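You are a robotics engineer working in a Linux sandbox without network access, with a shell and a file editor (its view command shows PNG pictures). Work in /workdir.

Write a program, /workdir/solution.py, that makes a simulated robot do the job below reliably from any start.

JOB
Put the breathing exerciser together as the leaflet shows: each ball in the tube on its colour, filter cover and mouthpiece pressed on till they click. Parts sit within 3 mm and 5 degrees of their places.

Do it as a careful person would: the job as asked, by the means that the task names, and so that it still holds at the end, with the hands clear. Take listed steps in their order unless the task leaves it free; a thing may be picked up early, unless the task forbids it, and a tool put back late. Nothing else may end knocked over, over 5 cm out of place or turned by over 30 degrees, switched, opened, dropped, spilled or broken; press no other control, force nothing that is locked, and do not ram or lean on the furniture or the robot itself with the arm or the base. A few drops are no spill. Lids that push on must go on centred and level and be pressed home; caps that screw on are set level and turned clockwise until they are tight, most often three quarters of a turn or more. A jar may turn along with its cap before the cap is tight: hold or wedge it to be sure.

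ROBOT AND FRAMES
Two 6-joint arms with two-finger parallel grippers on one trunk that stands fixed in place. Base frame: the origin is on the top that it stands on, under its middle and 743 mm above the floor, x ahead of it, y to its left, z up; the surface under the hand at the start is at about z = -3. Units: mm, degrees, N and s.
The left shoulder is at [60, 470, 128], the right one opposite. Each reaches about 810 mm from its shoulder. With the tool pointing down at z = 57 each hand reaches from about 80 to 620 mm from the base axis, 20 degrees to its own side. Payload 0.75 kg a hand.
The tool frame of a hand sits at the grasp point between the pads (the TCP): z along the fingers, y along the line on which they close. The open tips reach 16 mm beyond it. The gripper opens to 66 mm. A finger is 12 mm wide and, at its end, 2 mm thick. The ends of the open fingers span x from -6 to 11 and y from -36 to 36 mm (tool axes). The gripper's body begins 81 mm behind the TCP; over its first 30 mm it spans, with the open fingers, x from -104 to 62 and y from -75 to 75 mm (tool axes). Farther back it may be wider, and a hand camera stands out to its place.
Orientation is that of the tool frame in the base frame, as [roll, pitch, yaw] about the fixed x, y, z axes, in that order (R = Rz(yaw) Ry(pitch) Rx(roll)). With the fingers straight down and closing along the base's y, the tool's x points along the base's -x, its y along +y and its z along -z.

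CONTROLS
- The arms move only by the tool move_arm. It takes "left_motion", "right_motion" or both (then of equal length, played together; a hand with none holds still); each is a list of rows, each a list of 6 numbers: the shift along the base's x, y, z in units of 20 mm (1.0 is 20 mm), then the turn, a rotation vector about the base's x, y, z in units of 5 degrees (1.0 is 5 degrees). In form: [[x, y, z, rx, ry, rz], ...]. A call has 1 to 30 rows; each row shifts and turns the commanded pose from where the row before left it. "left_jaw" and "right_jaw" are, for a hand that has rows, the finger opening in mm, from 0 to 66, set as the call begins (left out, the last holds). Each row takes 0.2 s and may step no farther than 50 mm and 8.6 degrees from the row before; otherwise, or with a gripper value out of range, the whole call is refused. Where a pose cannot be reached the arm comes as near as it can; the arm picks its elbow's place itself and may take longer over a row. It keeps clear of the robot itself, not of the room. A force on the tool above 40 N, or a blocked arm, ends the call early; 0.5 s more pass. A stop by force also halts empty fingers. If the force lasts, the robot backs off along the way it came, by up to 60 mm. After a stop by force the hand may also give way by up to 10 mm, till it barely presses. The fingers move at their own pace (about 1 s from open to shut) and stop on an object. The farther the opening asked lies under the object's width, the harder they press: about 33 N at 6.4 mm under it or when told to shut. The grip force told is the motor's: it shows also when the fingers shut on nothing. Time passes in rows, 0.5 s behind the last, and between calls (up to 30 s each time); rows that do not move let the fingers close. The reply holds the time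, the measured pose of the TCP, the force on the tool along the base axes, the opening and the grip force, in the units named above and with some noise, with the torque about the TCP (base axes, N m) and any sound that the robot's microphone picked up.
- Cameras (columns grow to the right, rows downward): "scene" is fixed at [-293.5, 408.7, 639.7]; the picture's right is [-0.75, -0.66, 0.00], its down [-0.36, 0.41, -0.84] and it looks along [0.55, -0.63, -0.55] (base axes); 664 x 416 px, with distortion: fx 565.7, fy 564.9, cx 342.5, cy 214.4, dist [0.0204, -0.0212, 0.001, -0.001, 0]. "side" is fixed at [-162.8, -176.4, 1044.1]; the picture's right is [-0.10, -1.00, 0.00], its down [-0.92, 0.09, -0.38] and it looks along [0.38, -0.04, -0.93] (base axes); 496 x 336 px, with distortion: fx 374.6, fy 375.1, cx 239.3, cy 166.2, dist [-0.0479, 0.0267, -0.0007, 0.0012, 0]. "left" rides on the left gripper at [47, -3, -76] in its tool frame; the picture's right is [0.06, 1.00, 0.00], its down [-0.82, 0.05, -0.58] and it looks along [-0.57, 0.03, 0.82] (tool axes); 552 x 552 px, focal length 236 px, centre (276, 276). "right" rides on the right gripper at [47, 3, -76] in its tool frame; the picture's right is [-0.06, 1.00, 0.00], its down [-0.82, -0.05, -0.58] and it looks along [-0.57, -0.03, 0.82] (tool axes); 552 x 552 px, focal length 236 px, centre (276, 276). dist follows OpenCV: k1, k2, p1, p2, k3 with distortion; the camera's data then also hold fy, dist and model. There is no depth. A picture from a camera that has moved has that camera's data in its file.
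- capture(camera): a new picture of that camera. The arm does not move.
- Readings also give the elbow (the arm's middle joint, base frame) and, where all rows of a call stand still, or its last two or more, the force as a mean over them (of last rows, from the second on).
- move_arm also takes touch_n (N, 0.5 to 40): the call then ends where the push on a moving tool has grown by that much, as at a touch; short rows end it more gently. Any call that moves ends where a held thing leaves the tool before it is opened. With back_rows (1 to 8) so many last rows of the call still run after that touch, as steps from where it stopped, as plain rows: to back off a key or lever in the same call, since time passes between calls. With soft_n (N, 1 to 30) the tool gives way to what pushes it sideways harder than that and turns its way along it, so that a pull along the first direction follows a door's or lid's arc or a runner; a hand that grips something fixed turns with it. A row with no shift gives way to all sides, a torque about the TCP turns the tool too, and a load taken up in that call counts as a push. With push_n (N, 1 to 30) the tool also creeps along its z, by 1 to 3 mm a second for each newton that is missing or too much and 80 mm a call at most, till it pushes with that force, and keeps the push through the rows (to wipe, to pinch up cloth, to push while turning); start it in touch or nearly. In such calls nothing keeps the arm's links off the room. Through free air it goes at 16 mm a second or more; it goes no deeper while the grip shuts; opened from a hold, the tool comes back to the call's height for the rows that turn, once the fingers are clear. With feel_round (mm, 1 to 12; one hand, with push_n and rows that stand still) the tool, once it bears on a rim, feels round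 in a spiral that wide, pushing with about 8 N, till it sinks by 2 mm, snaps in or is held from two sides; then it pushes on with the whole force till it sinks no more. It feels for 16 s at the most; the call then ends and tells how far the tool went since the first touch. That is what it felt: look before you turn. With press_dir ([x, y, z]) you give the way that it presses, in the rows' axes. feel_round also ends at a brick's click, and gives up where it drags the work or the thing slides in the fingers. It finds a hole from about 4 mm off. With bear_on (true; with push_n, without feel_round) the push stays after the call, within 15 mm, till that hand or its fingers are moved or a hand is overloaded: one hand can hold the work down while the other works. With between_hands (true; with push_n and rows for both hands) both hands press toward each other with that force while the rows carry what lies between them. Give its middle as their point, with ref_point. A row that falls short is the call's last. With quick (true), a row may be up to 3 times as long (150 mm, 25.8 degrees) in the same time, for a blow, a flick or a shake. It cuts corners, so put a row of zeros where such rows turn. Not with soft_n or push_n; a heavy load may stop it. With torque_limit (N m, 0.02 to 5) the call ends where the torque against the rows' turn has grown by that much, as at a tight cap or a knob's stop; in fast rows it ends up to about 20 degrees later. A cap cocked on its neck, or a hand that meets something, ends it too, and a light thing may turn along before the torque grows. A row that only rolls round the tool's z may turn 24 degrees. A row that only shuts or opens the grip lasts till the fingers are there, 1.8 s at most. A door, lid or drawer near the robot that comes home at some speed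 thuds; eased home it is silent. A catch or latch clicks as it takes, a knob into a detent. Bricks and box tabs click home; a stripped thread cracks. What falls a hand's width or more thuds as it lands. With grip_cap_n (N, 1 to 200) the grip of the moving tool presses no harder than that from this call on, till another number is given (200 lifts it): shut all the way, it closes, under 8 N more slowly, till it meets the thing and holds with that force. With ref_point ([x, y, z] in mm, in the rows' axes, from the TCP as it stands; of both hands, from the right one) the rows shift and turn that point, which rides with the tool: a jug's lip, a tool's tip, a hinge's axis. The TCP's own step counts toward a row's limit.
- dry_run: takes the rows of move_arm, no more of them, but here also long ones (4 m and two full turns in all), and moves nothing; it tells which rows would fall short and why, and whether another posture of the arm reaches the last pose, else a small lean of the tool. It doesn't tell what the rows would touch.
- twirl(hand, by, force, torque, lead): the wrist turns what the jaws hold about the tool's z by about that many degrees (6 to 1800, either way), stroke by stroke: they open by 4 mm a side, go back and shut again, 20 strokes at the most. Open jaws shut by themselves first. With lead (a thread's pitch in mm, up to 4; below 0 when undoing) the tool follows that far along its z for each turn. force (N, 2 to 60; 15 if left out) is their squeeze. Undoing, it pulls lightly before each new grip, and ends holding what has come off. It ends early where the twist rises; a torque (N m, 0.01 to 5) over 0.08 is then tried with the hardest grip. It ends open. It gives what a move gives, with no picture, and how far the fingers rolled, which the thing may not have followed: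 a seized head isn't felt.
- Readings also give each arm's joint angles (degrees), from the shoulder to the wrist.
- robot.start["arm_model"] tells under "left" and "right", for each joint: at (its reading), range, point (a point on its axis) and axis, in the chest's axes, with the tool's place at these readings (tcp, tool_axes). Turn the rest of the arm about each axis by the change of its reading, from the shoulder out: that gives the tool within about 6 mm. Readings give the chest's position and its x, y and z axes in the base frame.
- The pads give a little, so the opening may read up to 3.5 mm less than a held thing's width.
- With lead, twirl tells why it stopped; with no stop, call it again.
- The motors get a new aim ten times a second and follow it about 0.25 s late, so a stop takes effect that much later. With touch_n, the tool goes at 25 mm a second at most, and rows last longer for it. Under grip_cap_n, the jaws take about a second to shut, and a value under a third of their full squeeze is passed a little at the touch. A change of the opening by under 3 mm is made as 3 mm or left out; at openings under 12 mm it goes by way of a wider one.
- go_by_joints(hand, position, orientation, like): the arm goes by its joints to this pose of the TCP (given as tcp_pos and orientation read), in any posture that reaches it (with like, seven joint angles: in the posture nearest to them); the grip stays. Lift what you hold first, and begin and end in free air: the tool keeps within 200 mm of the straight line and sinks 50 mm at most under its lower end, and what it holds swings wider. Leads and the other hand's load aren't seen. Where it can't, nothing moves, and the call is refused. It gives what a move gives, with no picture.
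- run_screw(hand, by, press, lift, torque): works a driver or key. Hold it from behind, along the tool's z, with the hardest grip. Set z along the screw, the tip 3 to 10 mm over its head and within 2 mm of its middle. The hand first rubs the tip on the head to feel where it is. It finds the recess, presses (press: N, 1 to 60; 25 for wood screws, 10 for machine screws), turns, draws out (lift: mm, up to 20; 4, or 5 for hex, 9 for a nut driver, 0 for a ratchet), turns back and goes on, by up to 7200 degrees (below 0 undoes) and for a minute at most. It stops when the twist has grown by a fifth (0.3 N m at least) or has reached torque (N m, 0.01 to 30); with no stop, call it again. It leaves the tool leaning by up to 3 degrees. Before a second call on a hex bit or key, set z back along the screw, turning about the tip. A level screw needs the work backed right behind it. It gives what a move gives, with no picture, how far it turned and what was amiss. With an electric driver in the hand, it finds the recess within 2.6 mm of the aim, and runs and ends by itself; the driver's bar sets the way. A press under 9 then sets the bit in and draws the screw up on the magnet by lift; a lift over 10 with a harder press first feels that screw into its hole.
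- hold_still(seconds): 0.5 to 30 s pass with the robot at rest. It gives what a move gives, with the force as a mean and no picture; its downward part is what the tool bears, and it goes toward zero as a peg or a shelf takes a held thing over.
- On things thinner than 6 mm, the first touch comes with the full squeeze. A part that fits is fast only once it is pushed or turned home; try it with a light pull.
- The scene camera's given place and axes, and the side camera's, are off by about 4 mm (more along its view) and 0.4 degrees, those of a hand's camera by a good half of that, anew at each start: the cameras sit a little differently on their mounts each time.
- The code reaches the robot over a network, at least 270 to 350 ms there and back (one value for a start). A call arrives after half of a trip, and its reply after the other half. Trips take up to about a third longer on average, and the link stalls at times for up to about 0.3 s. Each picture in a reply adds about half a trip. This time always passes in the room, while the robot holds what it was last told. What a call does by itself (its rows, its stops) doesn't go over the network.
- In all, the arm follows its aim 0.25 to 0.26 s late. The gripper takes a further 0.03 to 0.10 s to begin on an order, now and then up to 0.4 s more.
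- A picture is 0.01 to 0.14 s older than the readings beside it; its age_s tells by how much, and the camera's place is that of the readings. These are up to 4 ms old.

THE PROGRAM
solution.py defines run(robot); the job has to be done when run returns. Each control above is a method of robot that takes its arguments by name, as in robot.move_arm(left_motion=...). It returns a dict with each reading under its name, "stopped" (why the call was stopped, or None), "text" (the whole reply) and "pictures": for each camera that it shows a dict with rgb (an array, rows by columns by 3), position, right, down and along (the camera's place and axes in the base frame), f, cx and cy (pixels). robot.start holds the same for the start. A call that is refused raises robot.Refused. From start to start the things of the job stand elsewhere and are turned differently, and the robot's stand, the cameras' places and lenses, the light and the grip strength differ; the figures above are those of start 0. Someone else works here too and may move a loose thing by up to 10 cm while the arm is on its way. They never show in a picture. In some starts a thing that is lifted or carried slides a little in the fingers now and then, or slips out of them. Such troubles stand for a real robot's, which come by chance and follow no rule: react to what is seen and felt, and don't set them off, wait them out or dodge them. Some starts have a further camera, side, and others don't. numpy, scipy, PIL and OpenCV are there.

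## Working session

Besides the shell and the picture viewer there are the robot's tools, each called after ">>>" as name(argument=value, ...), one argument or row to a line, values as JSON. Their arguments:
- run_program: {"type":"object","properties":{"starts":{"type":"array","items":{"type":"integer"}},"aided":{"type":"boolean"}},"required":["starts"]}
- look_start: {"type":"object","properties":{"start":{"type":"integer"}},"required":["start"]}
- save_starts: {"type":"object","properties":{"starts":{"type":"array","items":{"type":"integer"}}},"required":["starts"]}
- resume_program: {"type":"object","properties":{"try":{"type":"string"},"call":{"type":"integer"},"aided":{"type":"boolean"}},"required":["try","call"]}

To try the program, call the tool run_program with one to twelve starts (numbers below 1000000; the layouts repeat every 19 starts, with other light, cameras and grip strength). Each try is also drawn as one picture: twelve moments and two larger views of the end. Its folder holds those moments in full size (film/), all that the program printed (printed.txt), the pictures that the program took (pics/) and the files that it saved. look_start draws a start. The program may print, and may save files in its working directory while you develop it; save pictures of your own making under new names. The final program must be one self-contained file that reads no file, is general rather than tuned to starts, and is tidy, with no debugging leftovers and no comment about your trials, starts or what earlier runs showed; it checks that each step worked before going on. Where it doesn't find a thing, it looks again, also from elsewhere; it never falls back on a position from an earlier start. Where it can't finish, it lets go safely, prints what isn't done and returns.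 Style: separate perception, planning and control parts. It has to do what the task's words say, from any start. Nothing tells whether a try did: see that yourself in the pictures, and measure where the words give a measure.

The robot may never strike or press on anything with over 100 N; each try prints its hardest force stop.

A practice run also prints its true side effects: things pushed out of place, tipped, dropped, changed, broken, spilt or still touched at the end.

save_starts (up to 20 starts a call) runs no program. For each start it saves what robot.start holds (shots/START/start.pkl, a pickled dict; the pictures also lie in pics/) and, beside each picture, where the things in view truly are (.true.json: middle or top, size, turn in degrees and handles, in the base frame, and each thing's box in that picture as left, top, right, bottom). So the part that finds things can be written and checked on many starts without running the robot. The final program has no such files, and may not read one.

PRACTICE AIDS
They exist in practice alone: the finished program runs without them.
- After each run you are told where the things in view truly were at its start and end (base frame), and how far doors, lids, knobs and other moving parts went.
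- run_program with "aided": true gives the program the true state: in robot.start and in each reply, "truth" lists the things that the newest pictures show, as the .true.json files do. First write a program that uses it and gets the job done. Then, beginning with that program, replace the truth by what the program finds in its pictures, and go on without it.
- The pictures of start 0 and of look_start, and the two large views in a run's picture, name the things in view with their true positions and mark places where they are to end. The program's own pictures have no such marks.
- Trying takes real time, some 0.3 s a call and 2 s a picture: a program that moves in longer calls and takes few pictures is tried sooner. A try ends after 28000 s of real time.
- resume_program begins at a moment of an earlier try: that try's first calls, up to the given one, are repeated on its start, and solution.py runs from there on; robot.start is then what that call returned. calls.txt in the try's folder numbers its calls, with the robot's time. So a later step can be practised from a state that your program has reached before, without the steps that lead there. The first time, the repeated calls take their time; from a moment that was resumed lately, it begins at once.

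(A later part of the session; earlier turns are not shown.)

>>> run_program(
  starts=[0],
  aided=true,
)

```text
start 0: the program ran to its end; ended at 31 s after 21 calls; force stops 0; side effects: none; picture: runs/002_start0/film.png
truly, at the start (base frame, mm): exerciser base middle [132.0, -222.0, 10.0], turned 131.0 degrees; clear tube middle [210.0, 105.0, 47.0], turned -156.0 degrees; red ball middle [331.0, -147.0, 7.0], turned -120.0 degrees; clear tube middle [381.0, -153.0, 11.0], turned 2.0 degrees; yellow ball middle [182.0, -21.0, 7.0], turned 43.0 degrees; clear tube middle [313.0, 77.0, 47.0], turned -33.0 degrees; green ball middle [501.0, 13.0, 7.0], turned -59.0 degrees; top bridge middle [219.0, -582.0, 8.0], turned -84.0 degrees; filter middle [274.0, -82.0, 9.0], turned -135.0 degrees; filter cover middle [304.0, -381.0, 19.0], turned 62.0 degrees; mouthpiece middle [341.0, -196.0, 10.0], turned 35.0 degrees; drying board middle [404.0, 19.0, 8.0], turned -102.0 degrees; exerciser leaflet middle [544.0, -262.0, 129.0], turned -102.0 degrees
truly, at the end (base frame, mm): exerciser base middle [132.0, -222.0, 10.0], turned 131.0 degrees; clear tube middle [210.0, 105.0, 47.0], turned -156.0 degrees; red ball middle [331.0, -147.0, 7.0], turned -120.0 degrees; clear tube middle [381.0, -153.0, 11.0], turned 2.0 degrees; yellow ball middle [182.0, -21.0, 7.0], turned 43.0 degrees; clear tube middle [313.0, 77.0, 47.0], turned -33.0 degrees; green ball middle [501.0, 13.0, 7.0], turned -59.0 degrees; top bridge middle [219.0, -582.0, 8.0], turned -84.0 degrees; filter middle [274.0, -82.0, 9.0], turned -135.0 degrees; filter cover middle [304.0, -381.0, 19.0], turned 62.0 degrees; mouthpiece middle [341.0, -196.0, 10.0], turned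 35.0 degrees; exerciser leaflet middle [544.0, -262.0, 129.0], turned -102.0 degrees; drying board middle [404.0, 19.0, 8.0], turned -102.0 degrees; pot of basil middle [659.0, 262.0, 122.0], turned -90.0 degrees
0.0], 'yaw': -156.0, 'tilt': 0, 'foot_top_z': [-3.0, 97.0]}, {'name': 'red ball', 'centre': [331.0, -147.0, 7.0], 'size': [20.0, 20.0, 20.0], 'yaw': -120.0, 'tilt': 41, 'foot_top_z': [-10.0, 23.0]}, {'name': 'clear tube', 'centre': [381.0, -153.0, 11.0], 'size': [28.0, 28.0, 100.0], 'yaw': 2.0, 'tilt': 90, 'foot_top_z': [-9.0, 30.0]}, {'name': 'yellow ball', 'centre': [182.0, -21.0, 7.0], 'size': [20.0, 20.0, 20.0], 'yaw': 43.0, 'tilt': 0, 'foot_top_z': [-3.0, 17.0]}, {'name': 'clear tube', 'centre': [313.0, 77.0, 47.0], 'size': [28.0, 28.0, 100.0], 'yaw': -33.0, 'tilt': 0, 'foot_top_z': [-3.0, 97.0]}, {'name': 'green ball', 'centre': [501.0, 13.0, 7.0], 'size': [20.0, 20.0, 20.0], 'yaw': -59.0, 'tilt': 0, 'foot_top_z': [-3.0, 17.0]}, {'name': 'top bridge', 'centre': [219.0, -582.0, 8.0], 'size': [132.0, 38.0, 22.0], 'yaw': -84.0, 'tilt': 0, 'foot_top_z': [-3.0, 19.0]}, {'name': 'filter', 'centre': [274.0, -82.0, 9.0], 'size': [24.0, 24.0, 24.0], 'yaw': -135.0, 'tilt': 0, 'foot_top_z': [-3.0, 21.0]}, {'name': 'filter cover', 'centre': [304.0, -381.0, 19.0], 'size': [40.0, 40.0, 44.0], 'yaw': 62.0, 'tilt': 0, 'foot_top_z': [-3.0, 41.0]}, {'name': 'mouthpiece', 'centre': [341.0, -196.0, 10.0], 'size': [29.0, 29.0, 50.0], 'yaw': 35.0, 'tilt': 93, 'foot_top_z': [-6.0, 26.0]}, {'name': 'exerciser leaflet', 'centre': [544.0, -262.0, 129.0], 'size': [420.0, 193.0, 265.0], 'yaw': -102.0, 'tilt': 0, 'foot_top_z': [-3.0, 262.0]}, {'name': 'drying board', 'centre': [404.0, 19.0, 8.0], 'size': [200.0, 130.0, 22.0], 'yaw': -102.0, 'tilt': 0, 'foot_top_z': [-3.0, 19.0]}, {'name':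 'pot of basil', 'centre': [659.0, 262.0, 122.0], 'size': [160.0, 160.0, 250.0], 'yaw': -90.0, 'tilt': 0, 'foot_top_z': [-3.0, 247.0]}], 'pictures': {}}
t: 30.8
left_tcp_pos: [290.7, 311.1, 274.6]
left_orientation: [179.7, -0.6, 179.7]
left_wrist_force: [2.7, -2.4, 1.1]
left_mean force: [3.38, -2.36, 2.02]
left_moment: [0.01, -0.1, 0.03]
left_finger_gap: 66.0
left_grasp_force: 0.1
left_joint angles: [34.5, -14.0, 0.0, 96.2, 0.1, 98.5, 34.2]
left_elbow: [48.0, 478.7, 434.0]
right_tcp_pos: [431.0, -140.5, 159.1]
right_orientation: [-179.4, 29.7, -179.7]
right_wrist_force: [1.8, 0.8, 1.0]
right_mean force: [1.26, 0.9, 1.03]
right_moment: [0.14, -0.02, 0.03]
right_finger_gap: 66.0
right_grasp_force: 0.0
right_joint angles: [50.6, 15.3, 0.0, 88.0, -26.5, 60.0, 60.4]
right_elbow: [147.0, -363.9, 401.9]
chest position: [-0.2, -0.1, 128.0]
chest axes: [[1.0, 0.0, 0.0], [0.0, 1.0, 0.0], [0.0, 0.0, 1.0]]
```

```bash
cd /workdir; ls -R runs | head -80; cut -c1-300 runs/002_start0/printed.txt | grep -v -E "chest|elbow|moment|finger|grasp" | head -220; cat runs/002_start0/calls.txt | cut -c1-200
```

```text
runs:
002_start0

runs/002_start0:
calls.txt
film
film.png
log.pkl
pics
printed.txt
solution.py

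runs/002_start0/film:
00_0s.png
01_5s.png
02_5s.png
03_12s.png
04_12s.png
05_18s.png
06_18s.png
07_24s.png
08_24s.png
09_31s.png
10_31s.png
11_31s.png

runs/002_start0/pics:
000_left.json
000_left.png
000_right.json
000_right.png
000_scene.json
000_scene.png
000_side.json
000_side.png
006_right.json
006_right.png
009_right.json
009_right.png
011_right.json
011_right.png
014_right.json
014_right.png
016_right.json
016_right.png
['Refused', 'start']
[{'name': 'exerciser base', 'centre': [132.0, -222.0, 10.0], 'size': [220.0, 90.0, 26.0], 'yaw': 131.0, 'tilt': 0, 'foot_top_z': [-3.0, 23.0]}, {'name': 'clear tube', 'centre': [210.0, 105.0, 47.0], 'size': [28.0, 28.0, 100.0], 'yaw': -156.0, 'tilt': 0, 'foot_top_z': [-3.0, 97.0]}, {'name': 'red bal
dict_keys(['left_motion']) 1.62 []
t: 2.8
left_tcp_pos: [290.7, 310.8, 274.5]
left_orientation: [179.7, -0.5, 179.8]
left_wrist_force: [2.8, -2.6, 1.5]
left_joint angles: [34.6, -14.0, 0.0, 96.2, 0.1, 98.4, 34.3]
right_tcp_pos: [327.2, -360.1, 301.2]
right_orientation: [-179.6, -0.4, -180.0]
right_wrist_force: [1.2, 1.3, 0.9]
right_joint angles: [22.5, -11.5, 0.0, 88.6, -0.2, 103.5, 22.4]
left joints allow a turn about the tool's z of: [210.0, -140.0]
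dict_keys(['left_motion']) 0.7 []
t: 4.0
left_tcp_pos: [290.7, 311.1, 274.6]
left_orientation: [179.7, -0.5, 179.7]
left_wrist_force: [3.5, -1.6, 1.9]
left_mean force: [3.55, -2.25, 2.29]
left_joint angles: [34.5, -14.0, 0.0, 96.2, 0.1, 98.5, 34.2]
right_tcp_pos: [327.2, -360.1, 301.2]
right_orientation: [-179.6, -0.4, -180.0]
right_wrist_force: [2.0, 1.5, 2.1]
right_mean force: [2.14, 0.67, 2.25]
right_joint angles: [22.5, -11.5, 0.0, 88.6, -0.2, 103.5, 22.4]
left joints allow a turn about the tool's z of: [210.0, -140.0]
dict_keys(['left_motion']) 0.69 []
t: 5.3
left_tcp_pos: [290.7, 311.1, 274.6]
left_orientation: [179.7, -0.5, 179.7]
left_wrist_force: [3.2, -2.3, 2.1]
left_mean force: [3.17, -2.41, 1.81]
left_joint angles: [34.5, -14.0, 0.0, 96.2, 0.1, 98.5, 34.2]
right_tcp_pos: [327.2, -360.1, 301.2]
right_orientation: [-179.6, -0.4, -180.0]
right_wrist_force: [2.0, 0.6, 2.7]
right_mean force: [1.86, 0.28, 2.05]
right_joint angles: [22.5, -11.5, 0.0, 88.6, -0.2, 103.5, 22.4]
left joints allow a turn about the tool's z of: [210.0, -140.0]
dict_keys(['right_motion']) 1.85 []
t: 8.3
left_tcp_pos: [290.7, 311.1, 274.6]
left_orientation: [179.7, -0.5, 179.7]
left_wrist_force: [3.0, -2.5, 1.3]
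left_joint angles: [34.5, -14.0, 0.0, 96.2, 0.1, 98.5, 34.2]
right_tcp_pos: [366.8, -241.5, 201.2]
right_orientation: [-179.4, 29.6, -179.8]
right_wrist_force: [1.2, 1.0, 2.1]
right_joint angles: [47.9, -8.2, 0.0, 109.5, -25.3, 60.8, 56.8]
right joints allow a turn about the tool's z of: [110.0, -230.0]
0.6918387413024902 dict_keys(['stopped', 'text', 'taken', 'truth', 'pictures']) taken
dict_keys(['right_motion']) 1.56 []
t: 11.7
left_tcp_pos: [290.7, 311.1, 274.6]
left_orientation: [179.7, -0.5, 179.7]
left_wrist_force: [3.9, -1.8, 2.4]
left_joint angles: [34.5, -14.0, 0.0, 96.2, 0.1, 98.5, 34.2]
right_tcp_pos: [454.3, -141.1, 255.6]
right_orientation: [-179.1, 29.7, -179.4]
right_wrist_force: [-4.6, -4.9, -3.7]
right_joint angles: [48.3, 17.2, 0.0, 66.7, -22.7, 76.9, 49.3]
right joints allow a turn about the tool's z of: [120.0, -220.0]
dict_keys(['right_motion']) 1.58 []
t: 15.0
left_tcp_pos: [290.7, 311.1, 274.6]
left_orientation: [179.7, -0.5, 179.7]
left_wrist_force: [3.7, -2.9, 2.8]
left_joint angles: [34.5, -14.0, 0.0, 96.2, 0.1, 98.5, 34.2]
right_tcp_pos: [458.3, -338.8, 255.0]
right_orientation: [-179.1, 28.9, -179.5]
right_wrist_force: [5.2, 2.2, 2.3]
right_joint angles: [23.8, -5.6, 0.0, 96.0, -13.3, 63.7, 26.7]
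right joints allow a turn about the tool's z of: [140.0, -200.0]
dict_keys(['right_motion']) 1.59 []
t: 18.4
left_tcp_pos: [290.7, 311.1, 274.6]
left_orientation: [179.7, -0.5, 179.7]
left_wrist_force: [3.1, -3.0, 1.5]
left_joint angles: [34.5, -14.0, 0.0, 96.2, 0.1, 98.5, 34.2]
right_tcp_pos: [435.8, -341.4, 161.2]
right_orientation: [-179.4, 29.2, -179.8]
right_wrist_force: [3.5, 0.7, 1.7]
right_joint angles: [25.2, -6.8, 0.0, 115.8, -17.5, 45.8, 34.6]
right joints allow a turn about the tool's z of: [140.0, -210.0]
dict_keys(['right_motion']) 1.6 []
t: 21.8
left_tcp_pos: [290.7, 311.1, 274.6]
left_orientation: [179.7, -0.5, 179.7]
left_wrist_force: [3.7, -1.3, 2.4]
left_joint angles: [34.5, -14.0, 0.0, 96.2, 0.1, 98.5, 34.2]
right_tcp_pos: [434.5, -144.9, 158.6]
right_orientation: [-179.1, 29.4, -179.4]
right_wrist_force: [-3.0, -3.9, -1.9]
right_joint angles: [49.8, 15.3, 0.0, 88.0, -26.1, 60.0, 59.3]
right joints allow a turn about the tool's z of: [110.0, -230.0]
dict_keys(['right_motion']) 0.63 []
t: 23.3
left_tcp_pos: [290.7, 311.1, 274.6]
left_orientation: [179.7, -0.6, 179.7]
left_wrist_force: [3.3, -2.3, 2.3]
left_joint angles: [34.5, -14.0, 0.0, 96.2, 0.1, 98.5, 34.2]
right_tcp_pos: [433.8, -143.7, 158.9]
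right_orientation: [-179.2, 29.5, -179.6]
right_wrist_force: [-2.5, -3.5, -0.5]
right_joint angles: [50.0, 15.3, 0.0, 87.9, -26.2, 60.0, 59.7]
right joints allow a turn about the tool's z of: [110.0, -230.0]
dict_keys(['right_motion']) 0.53 []
t: 24.4
left_tcp_pos: [290.7, 311.1, 274.6]
left_orientation: [179.7, -0.6, 179.7]
left_wrist_force: [3.7, -2.4, 2.5]
left_joint angles: [34.5, -14.0, 0.0, 96.2, 0.1, 98.5, 34.2]
right_tcp_pos: [433.8, -143.7, 158.9]
right_orientation: [-179.2, 29.5, -179.6]
right_wrist_force: [-2.2, -3.0, -0.3]
right_joint angles: [50.0, 15.3, 0.0, 87.9, -26.3, 60.0, 59.7]
right joints allow a turn about the tool's z of: [110.0, -230.0]
dict_keys(['right_motion']) 0.8 []
t: 25.4
left_tcp_pos: [290.7, 311.1, 274.6]
left_orientation: [179.7, -0.6, 179.7]
left_wrist_force: [3.8, -3.0, 1.6]
left_joint angles: [34.5, -14.0, 0.0, 96.2, 0.1, 98.5, 34.2]
right_tcp_pos: [433.0, -142.8, 159.1]
right_orientation: [-179.3, 29.5, -179.6]
right_wrist_force: [-1.6, -2.1, 0.2]
right_joint angles: [50.2, 15.3, 0.0, 87.9, -26.3, 60.0, 59.9]
right joints allow a turn about the tool's z of: [110.0, -230.0]
dict_keys(['right_motion']) 0.56 []
t: 26.5
left_tcp_pos: [290.7, 311.1, 274.6]
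left_orientation: [179.7, -0.6, 179.7]
left_wrist_force: [3.3, -2.4, 2.0]
left_joint angles: [34.5, -14.0, 0.0, 96.2, 0.1, 98.5, 34.2]
right_tcp_pos: [432.7, -142.5, 159.2]
right_orientation: [-179.3, 29.6, -179.7]
right_wrist_force: [1.1, 1.0, 1.1]
right_joint angles: [50.3, 15.3, 0.0, 87.9, -26.4, 60.0, 60.1]
right joints allow a turn about the tool's z of: [110.0, -230.0]
dict_keys(['right_motion']) 0.53 []
t: 27.5
left_tcp_pos: [290.7, 311.1, 274.6]
left_orientation: [179.7, -0.6, 179.7]
left_wrist_force: [3.5, -2.4, 2.5]
left_joint angles: [34.5, -14.0, 0.0, 96.2, 0.1, 98.5, 34.2]
right_tcp_pos: [431.5, -140.8, 159.3]
right_orientation: [-179.4, 29.6, -179.6]
right_wrist_force: [0.5, -0.4, 0.4]
right_joint angles: [50.5, 15.3, 0.0, 87.9, -26.5, 60.0, 60.3]
right joints allow a turn about the tool's z of: [110.0, -230.0]
dict_keys(['right_motion']) 0.52 []
t: 28.6
left_tcp_pos: [290.7, 311.1, 274.6]
left_orientation: [179.7, -0.6, 179.7]
left_wrist_force: [4.9, -2.5, 2.6]
left_joint angles: [34.5, -14.0, 0.0, 96.2, 0.1, 98.5, 34.2]
right_tcp_pos: [431.1, -140.5, 159.2]
right_orientation: [-179.4, 29.7, -179.7]
right_wrist_force: [2.0, 1.9, 1.0]
right_joint angles: [50.6, 15.3, 0.0, 88.0, -26.5, 60.0, 60.4]
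right joints allow a turn about the tool's z of: [110.0, -230.0]
{'stopped': None, 'text': 'right hand would fall short: row 1 (row 1: the arm is stretched; short by 206.0 mm and 0.0 degrees; no clear posture reaches the last pose from here)', 'right hand would fall short': 'row 1 (row 1: the arm is stretched; short by 206.0 mm and 0.0 degrees; no clear posture r
t: 30.8
left_tcp_pos: [290.7, 311.1, 274.6]
left_orientation: [179.7, -0.6, 179.7]
left_wrist_force: [2.7, -2.4, 1.1]
left_mean force: [3.38, -2.36, 2.02]
left_joint angles: [34.5, -14.0, 0.0, 96.2, 0.1, 98.5, 34.2]
right_tcp_pos: [431.0, -140.5, 159.1]
right_orientation: [-179.4, 29.7, -179.7]
right_wrist_force: [1.8, 0.8, 1.0]
right_mean force: [1.26, 0.9, 1.03]
right_joint angles: [50.6, 15.3, 0.0, 88.0, -26.5, 60.0, 60.4]
1 2.8 s move_arm
2 4.0 s move_arm
3 5.3 s move_arm
4 8.3 s move_arm
5 8.7 s capture
6 11.7 s move_arm
7 12.0 s capture
8 15.0 s move_arm
9 15.4 s capture
10 18.4 s move_arm
11 18.7 s capture
12 21.8 s move_arm
13 22.1 s capture
14 23.3 s move_arm
15 24.4 s move_arm
16 25.4 s move_arm
17 26.5 s move_arm
18 27.5 s move_arm
19 28.6 s move_arm
20 28.9 s dry_run
21 30.8 s hold_still
```

View /workdir/runs/002_start0/film.png

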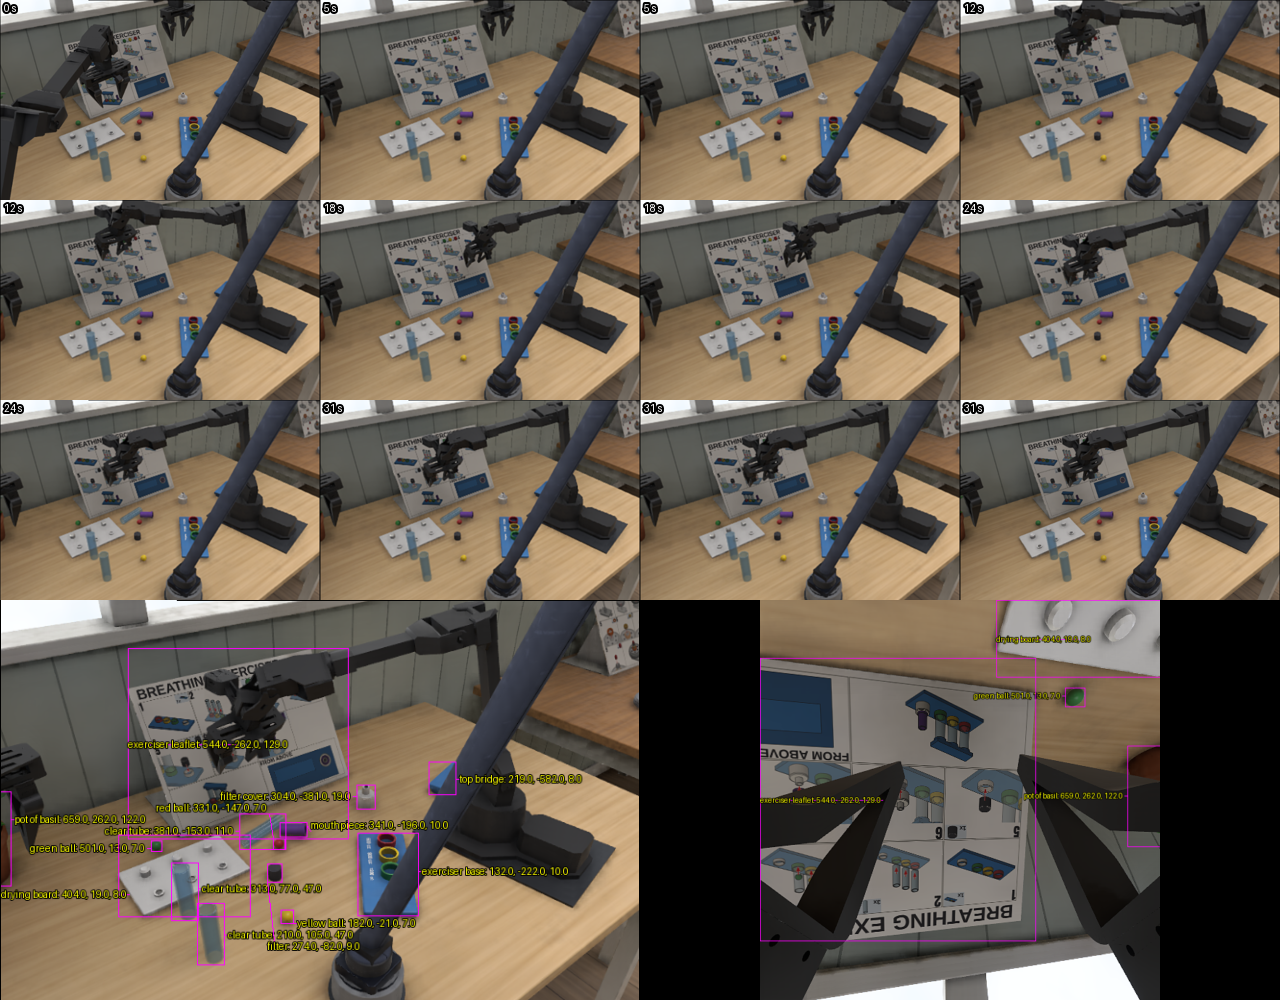

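```bash
cd /workdir; cat > mont.py <<'EOF'
import sys
from PIL import Image, ImageDraw
def mont(files,out,cols=3,scale=1.0,rot=0,crop=None,label=True):
    ims=[]
    for f in files:
        im=Image.open(f).convert('RGB') if isinstance(f,str) else Image.fromarray(f)
        if crop: im=im.crop(crop)
        if rot: im=im.rotate(rot)
        im=im.resize((int(im.width*scale),int(im.height*scale)),Image.BICUBIC)
        if label and isinstance(f,str): ImageDraw.Draw(im).text((3,3),f.split('/')[-1],fill=(255,0,255))
        ims.append(im)
    w=max(i.width for i in ims);h=max(i.height for i in ims)
    cols=min(cols,len(ims))
    M=Image.new('RGB',(w*cols,h*((len(ims)+cols-1)//cols)))
    for i,im in enumerate(ims): M.paste(im,((i%cols)*w,(i//cols)*h))
    M.save(out)
if __name__=='__main__':
    mont(sys.argv[4:],sys.argv[1],int(sys.argv[2]),float(sys.argv[3]))
EOF
python3 -c "
from mont import *
mont([f'runs/002_start0/pics/{n}_right.png' for n in ('009','011','014','016')],'tmp/a.png',2,1.8,180)"
```

```text
(no output)
```

View /workdir/tmp/a.png

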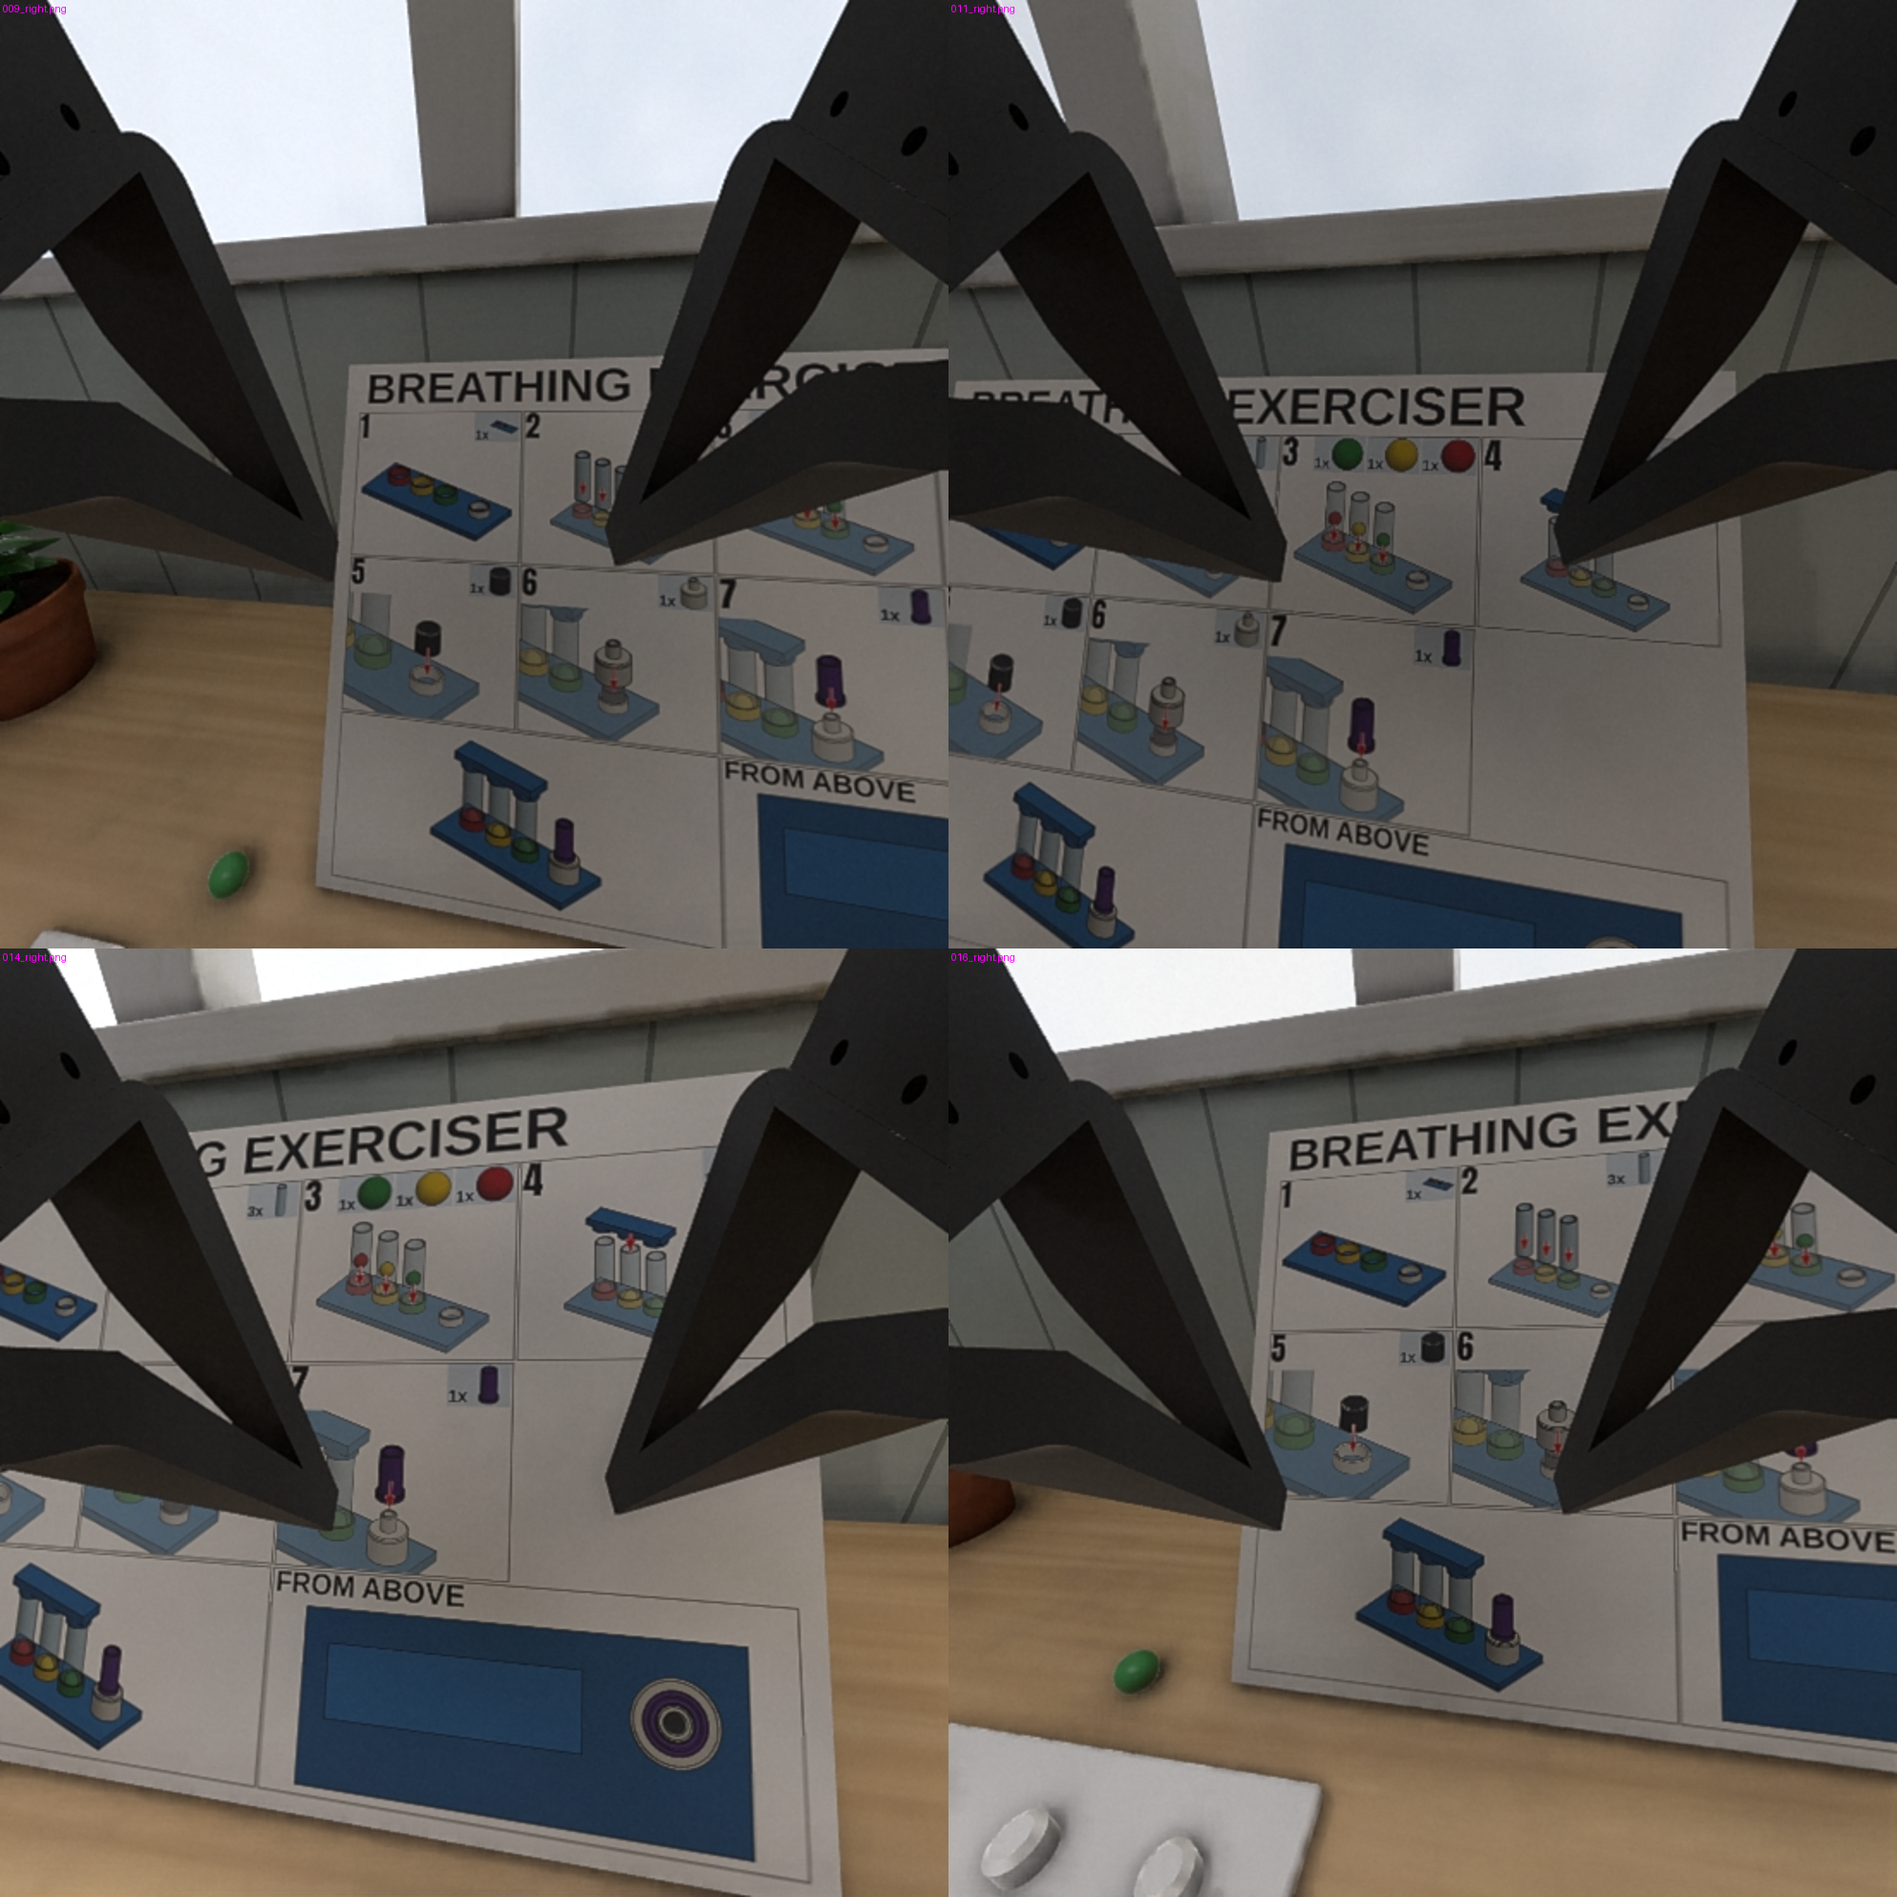

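```bash
cd /workdir; python3 -c "
import pickle
L=pickle.load(open('runs/002_start0/log.pkl','rb'))
print(L[4]['truth'][:2]); print({k:v for k,v in L[4]['pictures']['right'].items() if k!='rgb'})
"; df -h /workdir /tmp | cat
cat > exp/lib0.py <<'EOF'
import numpy as np, pickle, time, cv2
from scipy.spatial.transform import Rotation as Rot
SG={'left':-1,'right':1}
def Rz(a): c,s=np.cos(a),np.sin(a); return np.array([[c,-s,0],[s,c,0],[0,0,1.]])
def Ry(a): c,s=np.cos(a),np.sin(a); return np.array([[c,0,s],[0,1,0],[-s,0,c]])
def Rx(a): c,s=np.cos(a),np.sin(a); return np.array([[1,0,0],[0,c,-s],[0,s,c]])
def SH(h): return np.array([60.,-470*SG[h],128])
L3=199.7
def TT(R,p):
    T=np.eye(4);T[:3,:3]=R;T[:3,3]=p;return T
def fk(h,q):
    R=Rz(q[0])@Ry(q[1]); p=SH(h)+R@[60,0,300]; R=R@Ry(q[2]); p=p+R@[0,0,300]
    R=R@Rz(q[3])@Ry(q[4])@Rz(q[5]); return TT(R,p+R@[0,0,L3])
def jac(h,q):
    T=fk(h,q);J=np.zeros((6,6))
    for i in range(6):
        d=np.zeros(6);d[i]=1e-6;U=fk(h,q+d)
        J[:3,i]=(U[:3,3]-T[:3,3])/1e-6;J[3:,i]=Rot.from_matrix(U[:3,:3]@T[:3,:3].T).as_rotvec()/1e-6
    return J
LIM=np.radians([[-175,175],[-104,70],[14,178],[-175,175],[-105,126],[-175,175]])
def ik(h,T):
    w=T[:3,3]-T[:3,2]*L3-SH(h); q0=np.arctan2(w[1],w[0]); r=np.hypot(w[0],w[1]); d=np.linalg.norm(w)
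    a=np.hypot(60,300);b=300;o=np.arctan2(60,300)
    if d>a+b: return None
    e=np.arccos((d*d-a*a-b*b)/(2*a*b)); s=np.arctan2(r,w[2])-np.arctan2(b*np.sin(e),a+b*np.cos(e))
    q1=s-o;q2=e+o
    M=(Rz(q0)@Ry(q1+q2)).T@T[:3,:3]
    return np.array([q0,q1,q2,np.arctan2(M[1,2],M[0,2]),np.arccos(M[2,2]),np.arctan2(M[2,1],-M[2,0])])
def ok(q,m=5): return q is not None and (q>LIM[:,0]+np.radians(m)).all() and (q<LIM[:,1]-np.radians(m)).all() and q[4]>0.3
def rd(r,h): return TT(Rot.from_euler('xyz',r[h+'_orientation'],degrees=True).as_matrix(),r[h+'_tcp_pos'])
DOWN=np.diag([-1.,1,-1])
def row(A,B): return list((B[:3,3]-A[:3,3])/20)+list(np.degrees(Rot.from_matrix(B[:3,:3]@A[:3,:3].T).as_rotvec())/5)
class Bot:
    def __init__(s,robot):
        s.robot=robot;s.r=robot.start;s.cmd={h:rd(s.r,h) for h in SG};s.log=[dict(kind='start',r=robot.start)]
    def call(s,**k):
        s.r=s.robot.move_arm(**k)
        if s.r['stopped']: print('STOPPED',s.r['stopped'])
        s.log.append(dict(kind='move',r=s.r,cmd={h:c.copy() for h,c in s.cmd.items()},k=k)); return s.r
    def path(s,h,Ts,**k):
        for i in range(0,len(Ts),30):
            rows=[]
            for T in Ts[i:i+30]: rows.append([float(x) for x in row(s.cmd[h],T)]); s.cmd[h]=T
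            s.call(**{h+'_motion':rows},**k)
        return s.r
    def goj(s,h,T,**k):
        a=ik(h,s.cmd[h]);b=ik(h,T)
        for n in range(1,200):
            Ts=[fk(h,a+(b-a)*t) for t in np.linspace(0,1,n+1)]
            R=np.array([row(A,B) for A,B in zip(Ts,Ts[1:])])
            if np.linalg.norm(R[:,:3],axis=1).max()<2.2 and np.linalg.norm(R[:,3:],axis=1).max()<1.65: break
        return s.path(h,Ts[1:]+[Ts[-1]],**k)
    def gol(s,h,T,step=30,**k):
        A=s.cmd[h];d=np.array(row(A,T));n=int(max(np.linalg.norm(d[:3])*20/step,np.linalg.norm(d[3:])/1.6))+1
        return s.path(h,[TT(Rot.from_rotvec(np.radians(d[3:]*5*t)).as_matrix()@A[:3,:3],A[:3,3]+d[:3]*20*t) for t in np.linspace(0,1,n+1)[1:]],**k)
    def cap(s,c):
        r=s.robot.capture(camera=c);s.log.append(dict(kind='pic',cam=c,pic=r['pictures'][c],r=s.r,truth=r.get('truth'),cmd={h:c.copy() for h,c in s.cmd.items()}));return r['pictures'][c]
    def save(s): pickle.dump(s.log,open('log.pkl','wb'))
def park(h): return TT(DOWN,[260,-470*SG[h],260])
EOF
cat > exp/e1.py <<'EOF'
def run(robot):
    b=Bot(robot);rng=np.random.default_rng(1)
    tr={t['name']:t for t in robot.start['truth']}
    base=np.array(tr['exerciser base']['centre'])
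    for h in SG: b.goj(h,park(h))
    b.cap('scene')
    for h in SG:
        P=[]
        while len(P)<36:
            tilt=np.radians(rng.uniform(0,45));az=rng.uniform(0,7);yaw=rng.uniform(-3.2,3.2)
            R=Rz(az)@Ry(tilt)@Rz(-az)@Rz(yaw)@DOWN
            v=R@np.array([-0.25,0,0.97]);d=rng.uniform(200,340)
            p=base-v*d-R@[47,0,-76];T=TT(R,p)
            C=np.array([[x,y,-81] for x in(-104,62) for y in(-75,75)]+[[0,36,16],[0,-36,16],[0,0,-240]])@R.T+p
            q=ik(h,T)
            if ok(q) and C[:,2].min()>135 and C[:,0].max()<520 and C[:,0].min()>90 and abs(q[3])<1.3: P.append((q,T))
        q=ik(h,b.cmd[h])
        while P:
            i=int(np.argmin([np.abs(a-q).max() for a,T in P]));q,T=P.pop(i)
            b.goj(h,T);b.cap(h)
        b.goj(h,park(h))
    b.save()
EOF
cat exp/lib0.py exp/e1.py > solution.py
```

```text
[{'name': 'exerciser base', 'centre': [132.0, -222.0, 10.0], 'size': [220.0, 90.0, 26.0], 'yaw': 131.0, 'tilt': 0, 'foot_top_z': [-3.0, 23.0]}, {'name': 'clear tube', 'centre': [210.0, 105.0, 47.0], 'size': [28.0, 28.0, 100.0], 'yaw': -156.0, 'tilt': 0, 'foot_top_z': [-3.0, 97.0]}]
{'position': array([ 288.5, -238.5,  241.6]), 'right': array([0.0509, 0.9985, 0.0209]), 'down': array([ 0.4241, -0.0405,  0.9048]), 'along': array([ 0.9042, -0.0373, -0.4254]), 'f': 236.5, 'cx': 276.0, 'cy': 276.0, 'age_s': 0.028}
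Filesystem      Size  Used Avail Use% Mounted on
/dev/vda        252G  1.5G   80G   2% /
/dev/vda        252G  1.5G   80G   2% /
```

>>> run_program(
  starts=[1,2,8,10,11,13],
  aided=true,
)

```text
start 1: the program ran to its end; ended at 193 s after 150 calls; force stops 0; side effects: none; picture: runs/003_start1/film.png
truly, at the start (base frame, mm): exerciser base middle [254.0, -63.0, 11.0], turned -19.0 degrees; clear tube middle [254.0, 370.0, 48.0], turned -140.0 degrees; red ball middle [232.0, 156.0, 8.0], turned -46.0 degrees; clear tube middle [306.0, 283.0, 48.0], turned -60.0 degrees; yellow ball middle [372.0, 71.0, 8.0], turned 158.0 degrees; clear tube middle [230.0, 262.0, 48.0], turned 172.0 degrees; green ball middle [410.0, 14.0, 8.0], turned 54.0 degrees; top bridge middle [466.0, -92.0, 9.0], turned -145.0 degrees; filter middle [390.0, -223.0, 10.0], turned 136.0 degrees; filter cover middle [256.0, -257.0, 20.0], turned 135.0 degrees; mouthpiece middle [317.0, -362.0, 11.0], turned 61.0 degrees; drying board middle [471.0, 295.0, 9.0], turned -93.0 degrees; exerciser leaflet middle [657.0, 36.0, 130.0], turned -93.0 degrees
truly, at the end (base frame, mm): exerciser base middle [254.0, -63.0, 11.0], turned -19.0 degrees; clear tube middle [254.0, 370.0, 48.0], turned -140.0 degrees; red ball middle [232.0, 156.0, 8.0], turned -46.0 degrees; clear tube middle [306.0, 283.0, 48.0], turned -60.0 degrees; yellow ball middle [372.0, 71.0, 8.0], turned 158.0 degrees; clear tube middle [230.0, 262.0, 48.0], turned 172.0 degrees; green ball middle [410.0, 14.0, 8.0], turned 54.0 degrees; top bridge middle [466.0, -92.0, 9.0], turned -145.0 degrees; filter middle [390.0, -223.0, 10.0], turned 136.0 degrees; filter cover middle [256.0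, -257.0, 20.0], turned 135.0 degrees; mouthpiece middle [317.0, -362.0, 11.0], turned 61.0 degrees; drying board middle [471.0, 295.0, 9.0], turned -93.0 degrees

start 2: the program ran to its end; ended at 197 s after 150 calls; force stops 0; side effects: none; picture: runs/003_start2/film.png
truly, at the start (base frame, mm): exerciser base middle [301.0, -96.0, 6.0], turned 13.0 degrees; clear tube middle [338.0, 198.0, 43.0], turned -110.0 degrees; red ball middle [360.0, 348.0, 3.0], turned 20.0 degrees; clear tube middle [237.0, 34.0, 43.0], turned -87.0 degrees; yellow ball middle [614.0, 270.0, 3.0], turned 97.0 degrees; clear tube middle [466.0, 0.0, 43.0], turned 154.0 degrees; green ball middle [360.0, 50.0, 3.0], turned -119.0 degrees; top bridge middle [311.0, -469.0, 4.0], turned -40.0 degrees; filter middle [526.0, -312.0, 5.0], turned -144.0 degrees; filter cover middle [380.0, -272.0, 15.0], turned 7.0 degrees; mouthpiece middle [593.0, -333.0, 7.0], turned 119.0 degrees; drying board middle [450.0, 179.0, 4.0], turned -87.0 degrees; exerciser leaflet middle [667.0, -64.0, 126.0], turned -86.0 degrees
truly, at the end (base frame, mm): exerciser base middle [301.0, -96.0, 6.0], turned 13.0 degrees; clear tube middle [338.0, 198.0, 43.0], turned -110.0 degrees; clear tube middle [237.0, 34.0, 43.0], turned -87.0 degrees; yellow ball middle [614.0, 270.0, 3.0], turned 97.0 degrees; clear tube middle [466.0, 0.0, 43.0], turned 154.0 degrees; green ball middle [360.0, 50.0, 3.0], turned -119.0 degrees; top bridge middle [311.0, -469.0, 4.0], turned -40.0 degrees; filter middle [526.0, -312.0, 5.0], turned -144.0 degrees; filter cover middle [380.0, -272.0, 15.0], turned 7.0 degrees; mouthpiece middle [593.0, -333.0, 7.0], turned 119.0 degrees; pot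 of basil middle [632.0, 480.0, 118.0], turned -75.0 degrees; drying board middle [450.0, 179.0, 4.0], turned -87.0 degrees

start 8: the program ran to its end; ended at 186 s after 149 calls; force stops 0; side effects: none; picture: runs/003_start8/film.png
truly, at the start (base frame, mm): exerciser base middle [245.0, -44.0, 10.0], turned 83.0 degrees; clear tube middle [407.0, 268.0, 55.0], turned -42.0 degrees; red ball middle [172.0, 251.0, 7.0], turned 53.0 degrees; clear tube middle [425.0, 34.0, 10.0], turned -180.0 degrees; yellow ball middle [365.0, -184.0, 7.0], turned -15.0 degrees; clear tube middle [397.0, -16.0, 47.0], turned -11.0 degrees; green ball middle [403.0, 322.0, 7.0], turned 66.0 degrees; top bridge middle [194.0, -348.0, 8.0], turned 103.0 degrees; filter middle [445.0, -256.0, 9.0], turned -123.0 degrees; filter cover middle [580.0, -287.0, 19.0], turned 140.0 degrees; mouthpiece middle [389.0, -68.0, 10.0], turned -174.0 degrees; drying board middle [443.0, 185.0, 8.0], turned -92.0 degrees; exerciser leaflet middle [626.0, -25.0, 129.0], turned -91.0 degrees; pot of basil middle [636.0, 494.0, 122.0], turned -79.0 degrees
truly, at the end (base frame, mm): exerciser base middle [245.0, -44.0, 10.0], turned 83.0 degrees; clear tube middle [407.0, 268.0, 55.0], turned -42.0 degrees; red ball middle [172.0, 251.0, 7.0], turned 53.0 degrees; clear tube middle [425.0, 34.0, 10.0], turned -180.0 degrees; yellow ball middle [365.0, -184.0, 7.0], turned -15.0 degrees; clear tube middle [397.0, -16.0, 47.0], turned -11.0 degrees; green ball middle [403.0, 322.0, 7.0], turned 66.0 degrees; top bridge middle [194.0, -348.0, 8.0], turned 103.0 degrees; filter middle [445.0, -256.0, 9.0], turned -123.0 degrees; filter cover middle [580.0, -287.0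, 19.0], turned 140.0 degrees; mouthpiece middle [389.0, -68.0, 10.0], turned -174.0 degrees; pot of basil middle [636.0, 494.0, 122.0], turned -79.0 degrees; drying board middle [443.0, 185.0, 8.0], turned -92.0 degrees

start 10: the program ran to its end; ended at 191 s after 150 calls; force stops 0; side effects: none; picture: runs/003_start10/film.png
truly, at the start (base frame, mm): exerciser base middle [278.0, -96.0, 4.0], turned -88.0 degrees; clear tube middle [223.0, 205.0, 41.0], turned 114.0 degrees; red ball middle [276.0, 336.0, 1.0], turned 128.0 degrees; clear tube middle [463.0, 363.0, 41.0], turned 112.0 degrees; yellow ball middle [410.0, -14.0, 1.0], turned -44.0 degrees; clear tube middle [334.0, 27.0, 5.0], turned -177.0 degrees; green ball middle [482.0, 259.0, 1.0], turned -180.0 degrees; top bridge middle [223.0, -391.0, 2.0], turned -180.0 degrees; filter middle [471.0, -341.0, 3.0], turned 140.0 degrees; filter cover middle [376.0, -310.0, 13.0], turned -41.0 degrees; mouthpiece middle [454.0, -273.0, 4.0], turned 162.0 degrees; drying board middle [398.0, 188.0, 2.0], turned -88.0 degrees; exerciser leaflet middle [599.0, -68.0, 124.0], turned -89.0 degrees
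truly, at the end (base frame, mm): exerciser base middle [278.0, -96.0, 4.0], turned -88.0 degrees; clear tube middle [223.0, 205.0, 41.0], turned 114.0 degrees; red ball middle [276.0, 336.0, 1.0], turned 128.0 degrees; clear tube middle [463.0, 363.0, 41.0], turned 112.0 degrees; yellow ball middle [410.0, -14.0, 1.0], turned -44.0 degrees; clear tube middle [334.0, 27.0, 5.0], turned -177.0 degrees; green ball middle [482.0, 259.0, 1.0], turned -180.0 degrees; top bridge middle [223.0, -391.0, 2.0], turned -180.0 degrees; filter middle [471.0, -341.0, 3.0], turned 140.0 degrees; filter cover middle [376.0, -310.0, 13.0], turned -41.0 degrees; mouthpiece middle [454.0, -273.0, 4.0], turned 162.0 degrees; pot of basil middle [589.0, 484.0, 116.0], turned -76.0 degrees; drying board middle [398.0, 188.0, 2.0], turned -88.0 degrees

start 11: the program ran to its end; ended at 189 s after 149 calls; force stops 0; side effects: none; picture: runs/003_start11/film.png
truly, at the start (base frame, mm): exerciser base middle [272.0, -34.0, 3.0], turned -75.0 degrees; clear tube middle [288.0, 380.0, 40.0], turned -34.0 degrees; red ball middle [228.0, 139.0, 0.0], turned -160.0 degrees; clear tube middle [435.0, 308.0, 4.0], turned 104.0 degrees; yellow ball middle [142.0, -129.0, 0.0], turned 134.0 degrees; clear tube middle [157.0, 53.0, 40.0], turned -116.0 degrees; green ball middle [79.0, 88.0, 0.0], turned -170.0 degrees; top bridge middle [265.0, -202.0, 1.0], turned 9.0 degrees; filter middle [411.0, 11.0, 2.0], turned -79.0 degrees; filter cover middle [398.0, -95.0, 12.0], turned 64.0 degrees; mouthpiece middle [336.0, -344.0, 4.0], turned 141.0 degrees; exerciser leaflet middle [544.0, 22.0, 123.0], turned -80.0 degrees; drying board middle [310.0, 228.0,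 1.0], turned -76.0 degrees
truly, at the end (base frame, mm): exerciser base middle [272.0, -34.0, 3.0], turned -75.0 degrees; clear tube middle [288.0, 380.0, 40.0], turned -34.0 degrees; red ball middle [228.0, 139.0, 0.0], turned -160.0 degrees; clear tube middle [435.0, 308.0, 4.0], turned 104.0 degrees; yellow ball middle [142.0, -129.0, 0.0], turned 134.0 degrees; clear tube middle [157.0, 53.0, 40.0], turned -116.0 degrees; green ball middle [79.0, 88.0, 0.0], turned -170.0 degrees; top bridge middle [265.0, -202.0, 1.0], turned 9.0 degrees; filter middle [411.0, 11.0, 2.0], turned -79.0 degrees; filter cover middle [398.0, -95.0, 12.0], turned 64.0 degrees; mouthpiece middle [336.0, -344.0, 4.0], turned 141.0 degrees; pot of basil middle [448.0, 553.0, 115.0], turned -68.0 degrees; drying board middle [310.0, 228.0, 1.0], turned -76.0 degrees

start 13: the program ran to its end; ended at 192 s after 149 calls; force stops 0; side effects: none; picture: runs/003_start13/film.png
truly, at the start (base frame, mm): exerciser base middle [258.0, -107.0, 12.0], turned 149.0 degrees; clear tube middle [386.0, 41.0, 12.0], turned 165.0 degrees; red ball middle [520.0, 342.0, 9.0], turned 111.0 degrees; clear tube middle [451.0, 27.0, 49.0], turned 44.0 degrees; yellow ball middle [505.0, 63.0, 9.0], turned 71.0 degrees; clear tube middle [240.0, 85.0, 49.0], turned -26.0 degrees; green ball middle [340.0, 153.0, 9.0], turned 124.0 degrees; top bridge middle [419.0, -285.0, 10.0], turned 5.0 degrees; filter middle [446.0, -331.0, 11.0], turned 102.0 degrees; filter cover middle [457.0, -114.0, 21.0], turned -99.0 degrees; mouthpiece middle [389.0, -480.0, 12.0], turned 158.0 degrees; drying board middle [440.0, 199.0, 10.0], turned -85.0 degrees; exerciser leaflet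 middle [655.0, -59.0, 131.0], turned -87.0 degrees
truly, at the end (base frame, mm): exerciser base middle [258.0, -107.0, 12.0], turned 149.0 degrees; clear tube middle [386.0, 41.0, 12.0], turned 165.0 degrees; red ball middle [520.0, 342.0, 9.0], turned 111.0 degrees; clear tube middle [451.0, 27.0, 49.0], turned 44.0 degrees; yellow ball middle [505.0, 63.0, 9.0], turned 71.0 degrees; clear tube middle [240.0, 85.0, 49.0], turned -26.0 degrees; green ball middle [340.0, 153.0, 9.0], turned 124.0 degrees; top bridge middle [419.0, -285.0, 10.0], turned 5.0 degrees; filter middle [446.0, -331.0, 11.0], turned 102.0 degrees; filter cover middle [457.0, -114.0, 21.0], turned -99.0 degrees; mouthpiece middle [389.0, -480.0, 12.0], turned 158.0 degrees; pot of basil middle [616.0, 504.0, 124.0], turned -73.0 degrees; drying board middle [440.0, 199.0, 10.0], turned -85.0 degrees
```

```bash
cd /workdir; python3 mont.py tmp/a.png 4 0.88 $(ls runs/003_start13/pics/*_left.png | sed -n '2~5p')  $(ls runs/003_start1/pics/*_right.png | sed -n '2~5p')
```

```text
(no output)
```

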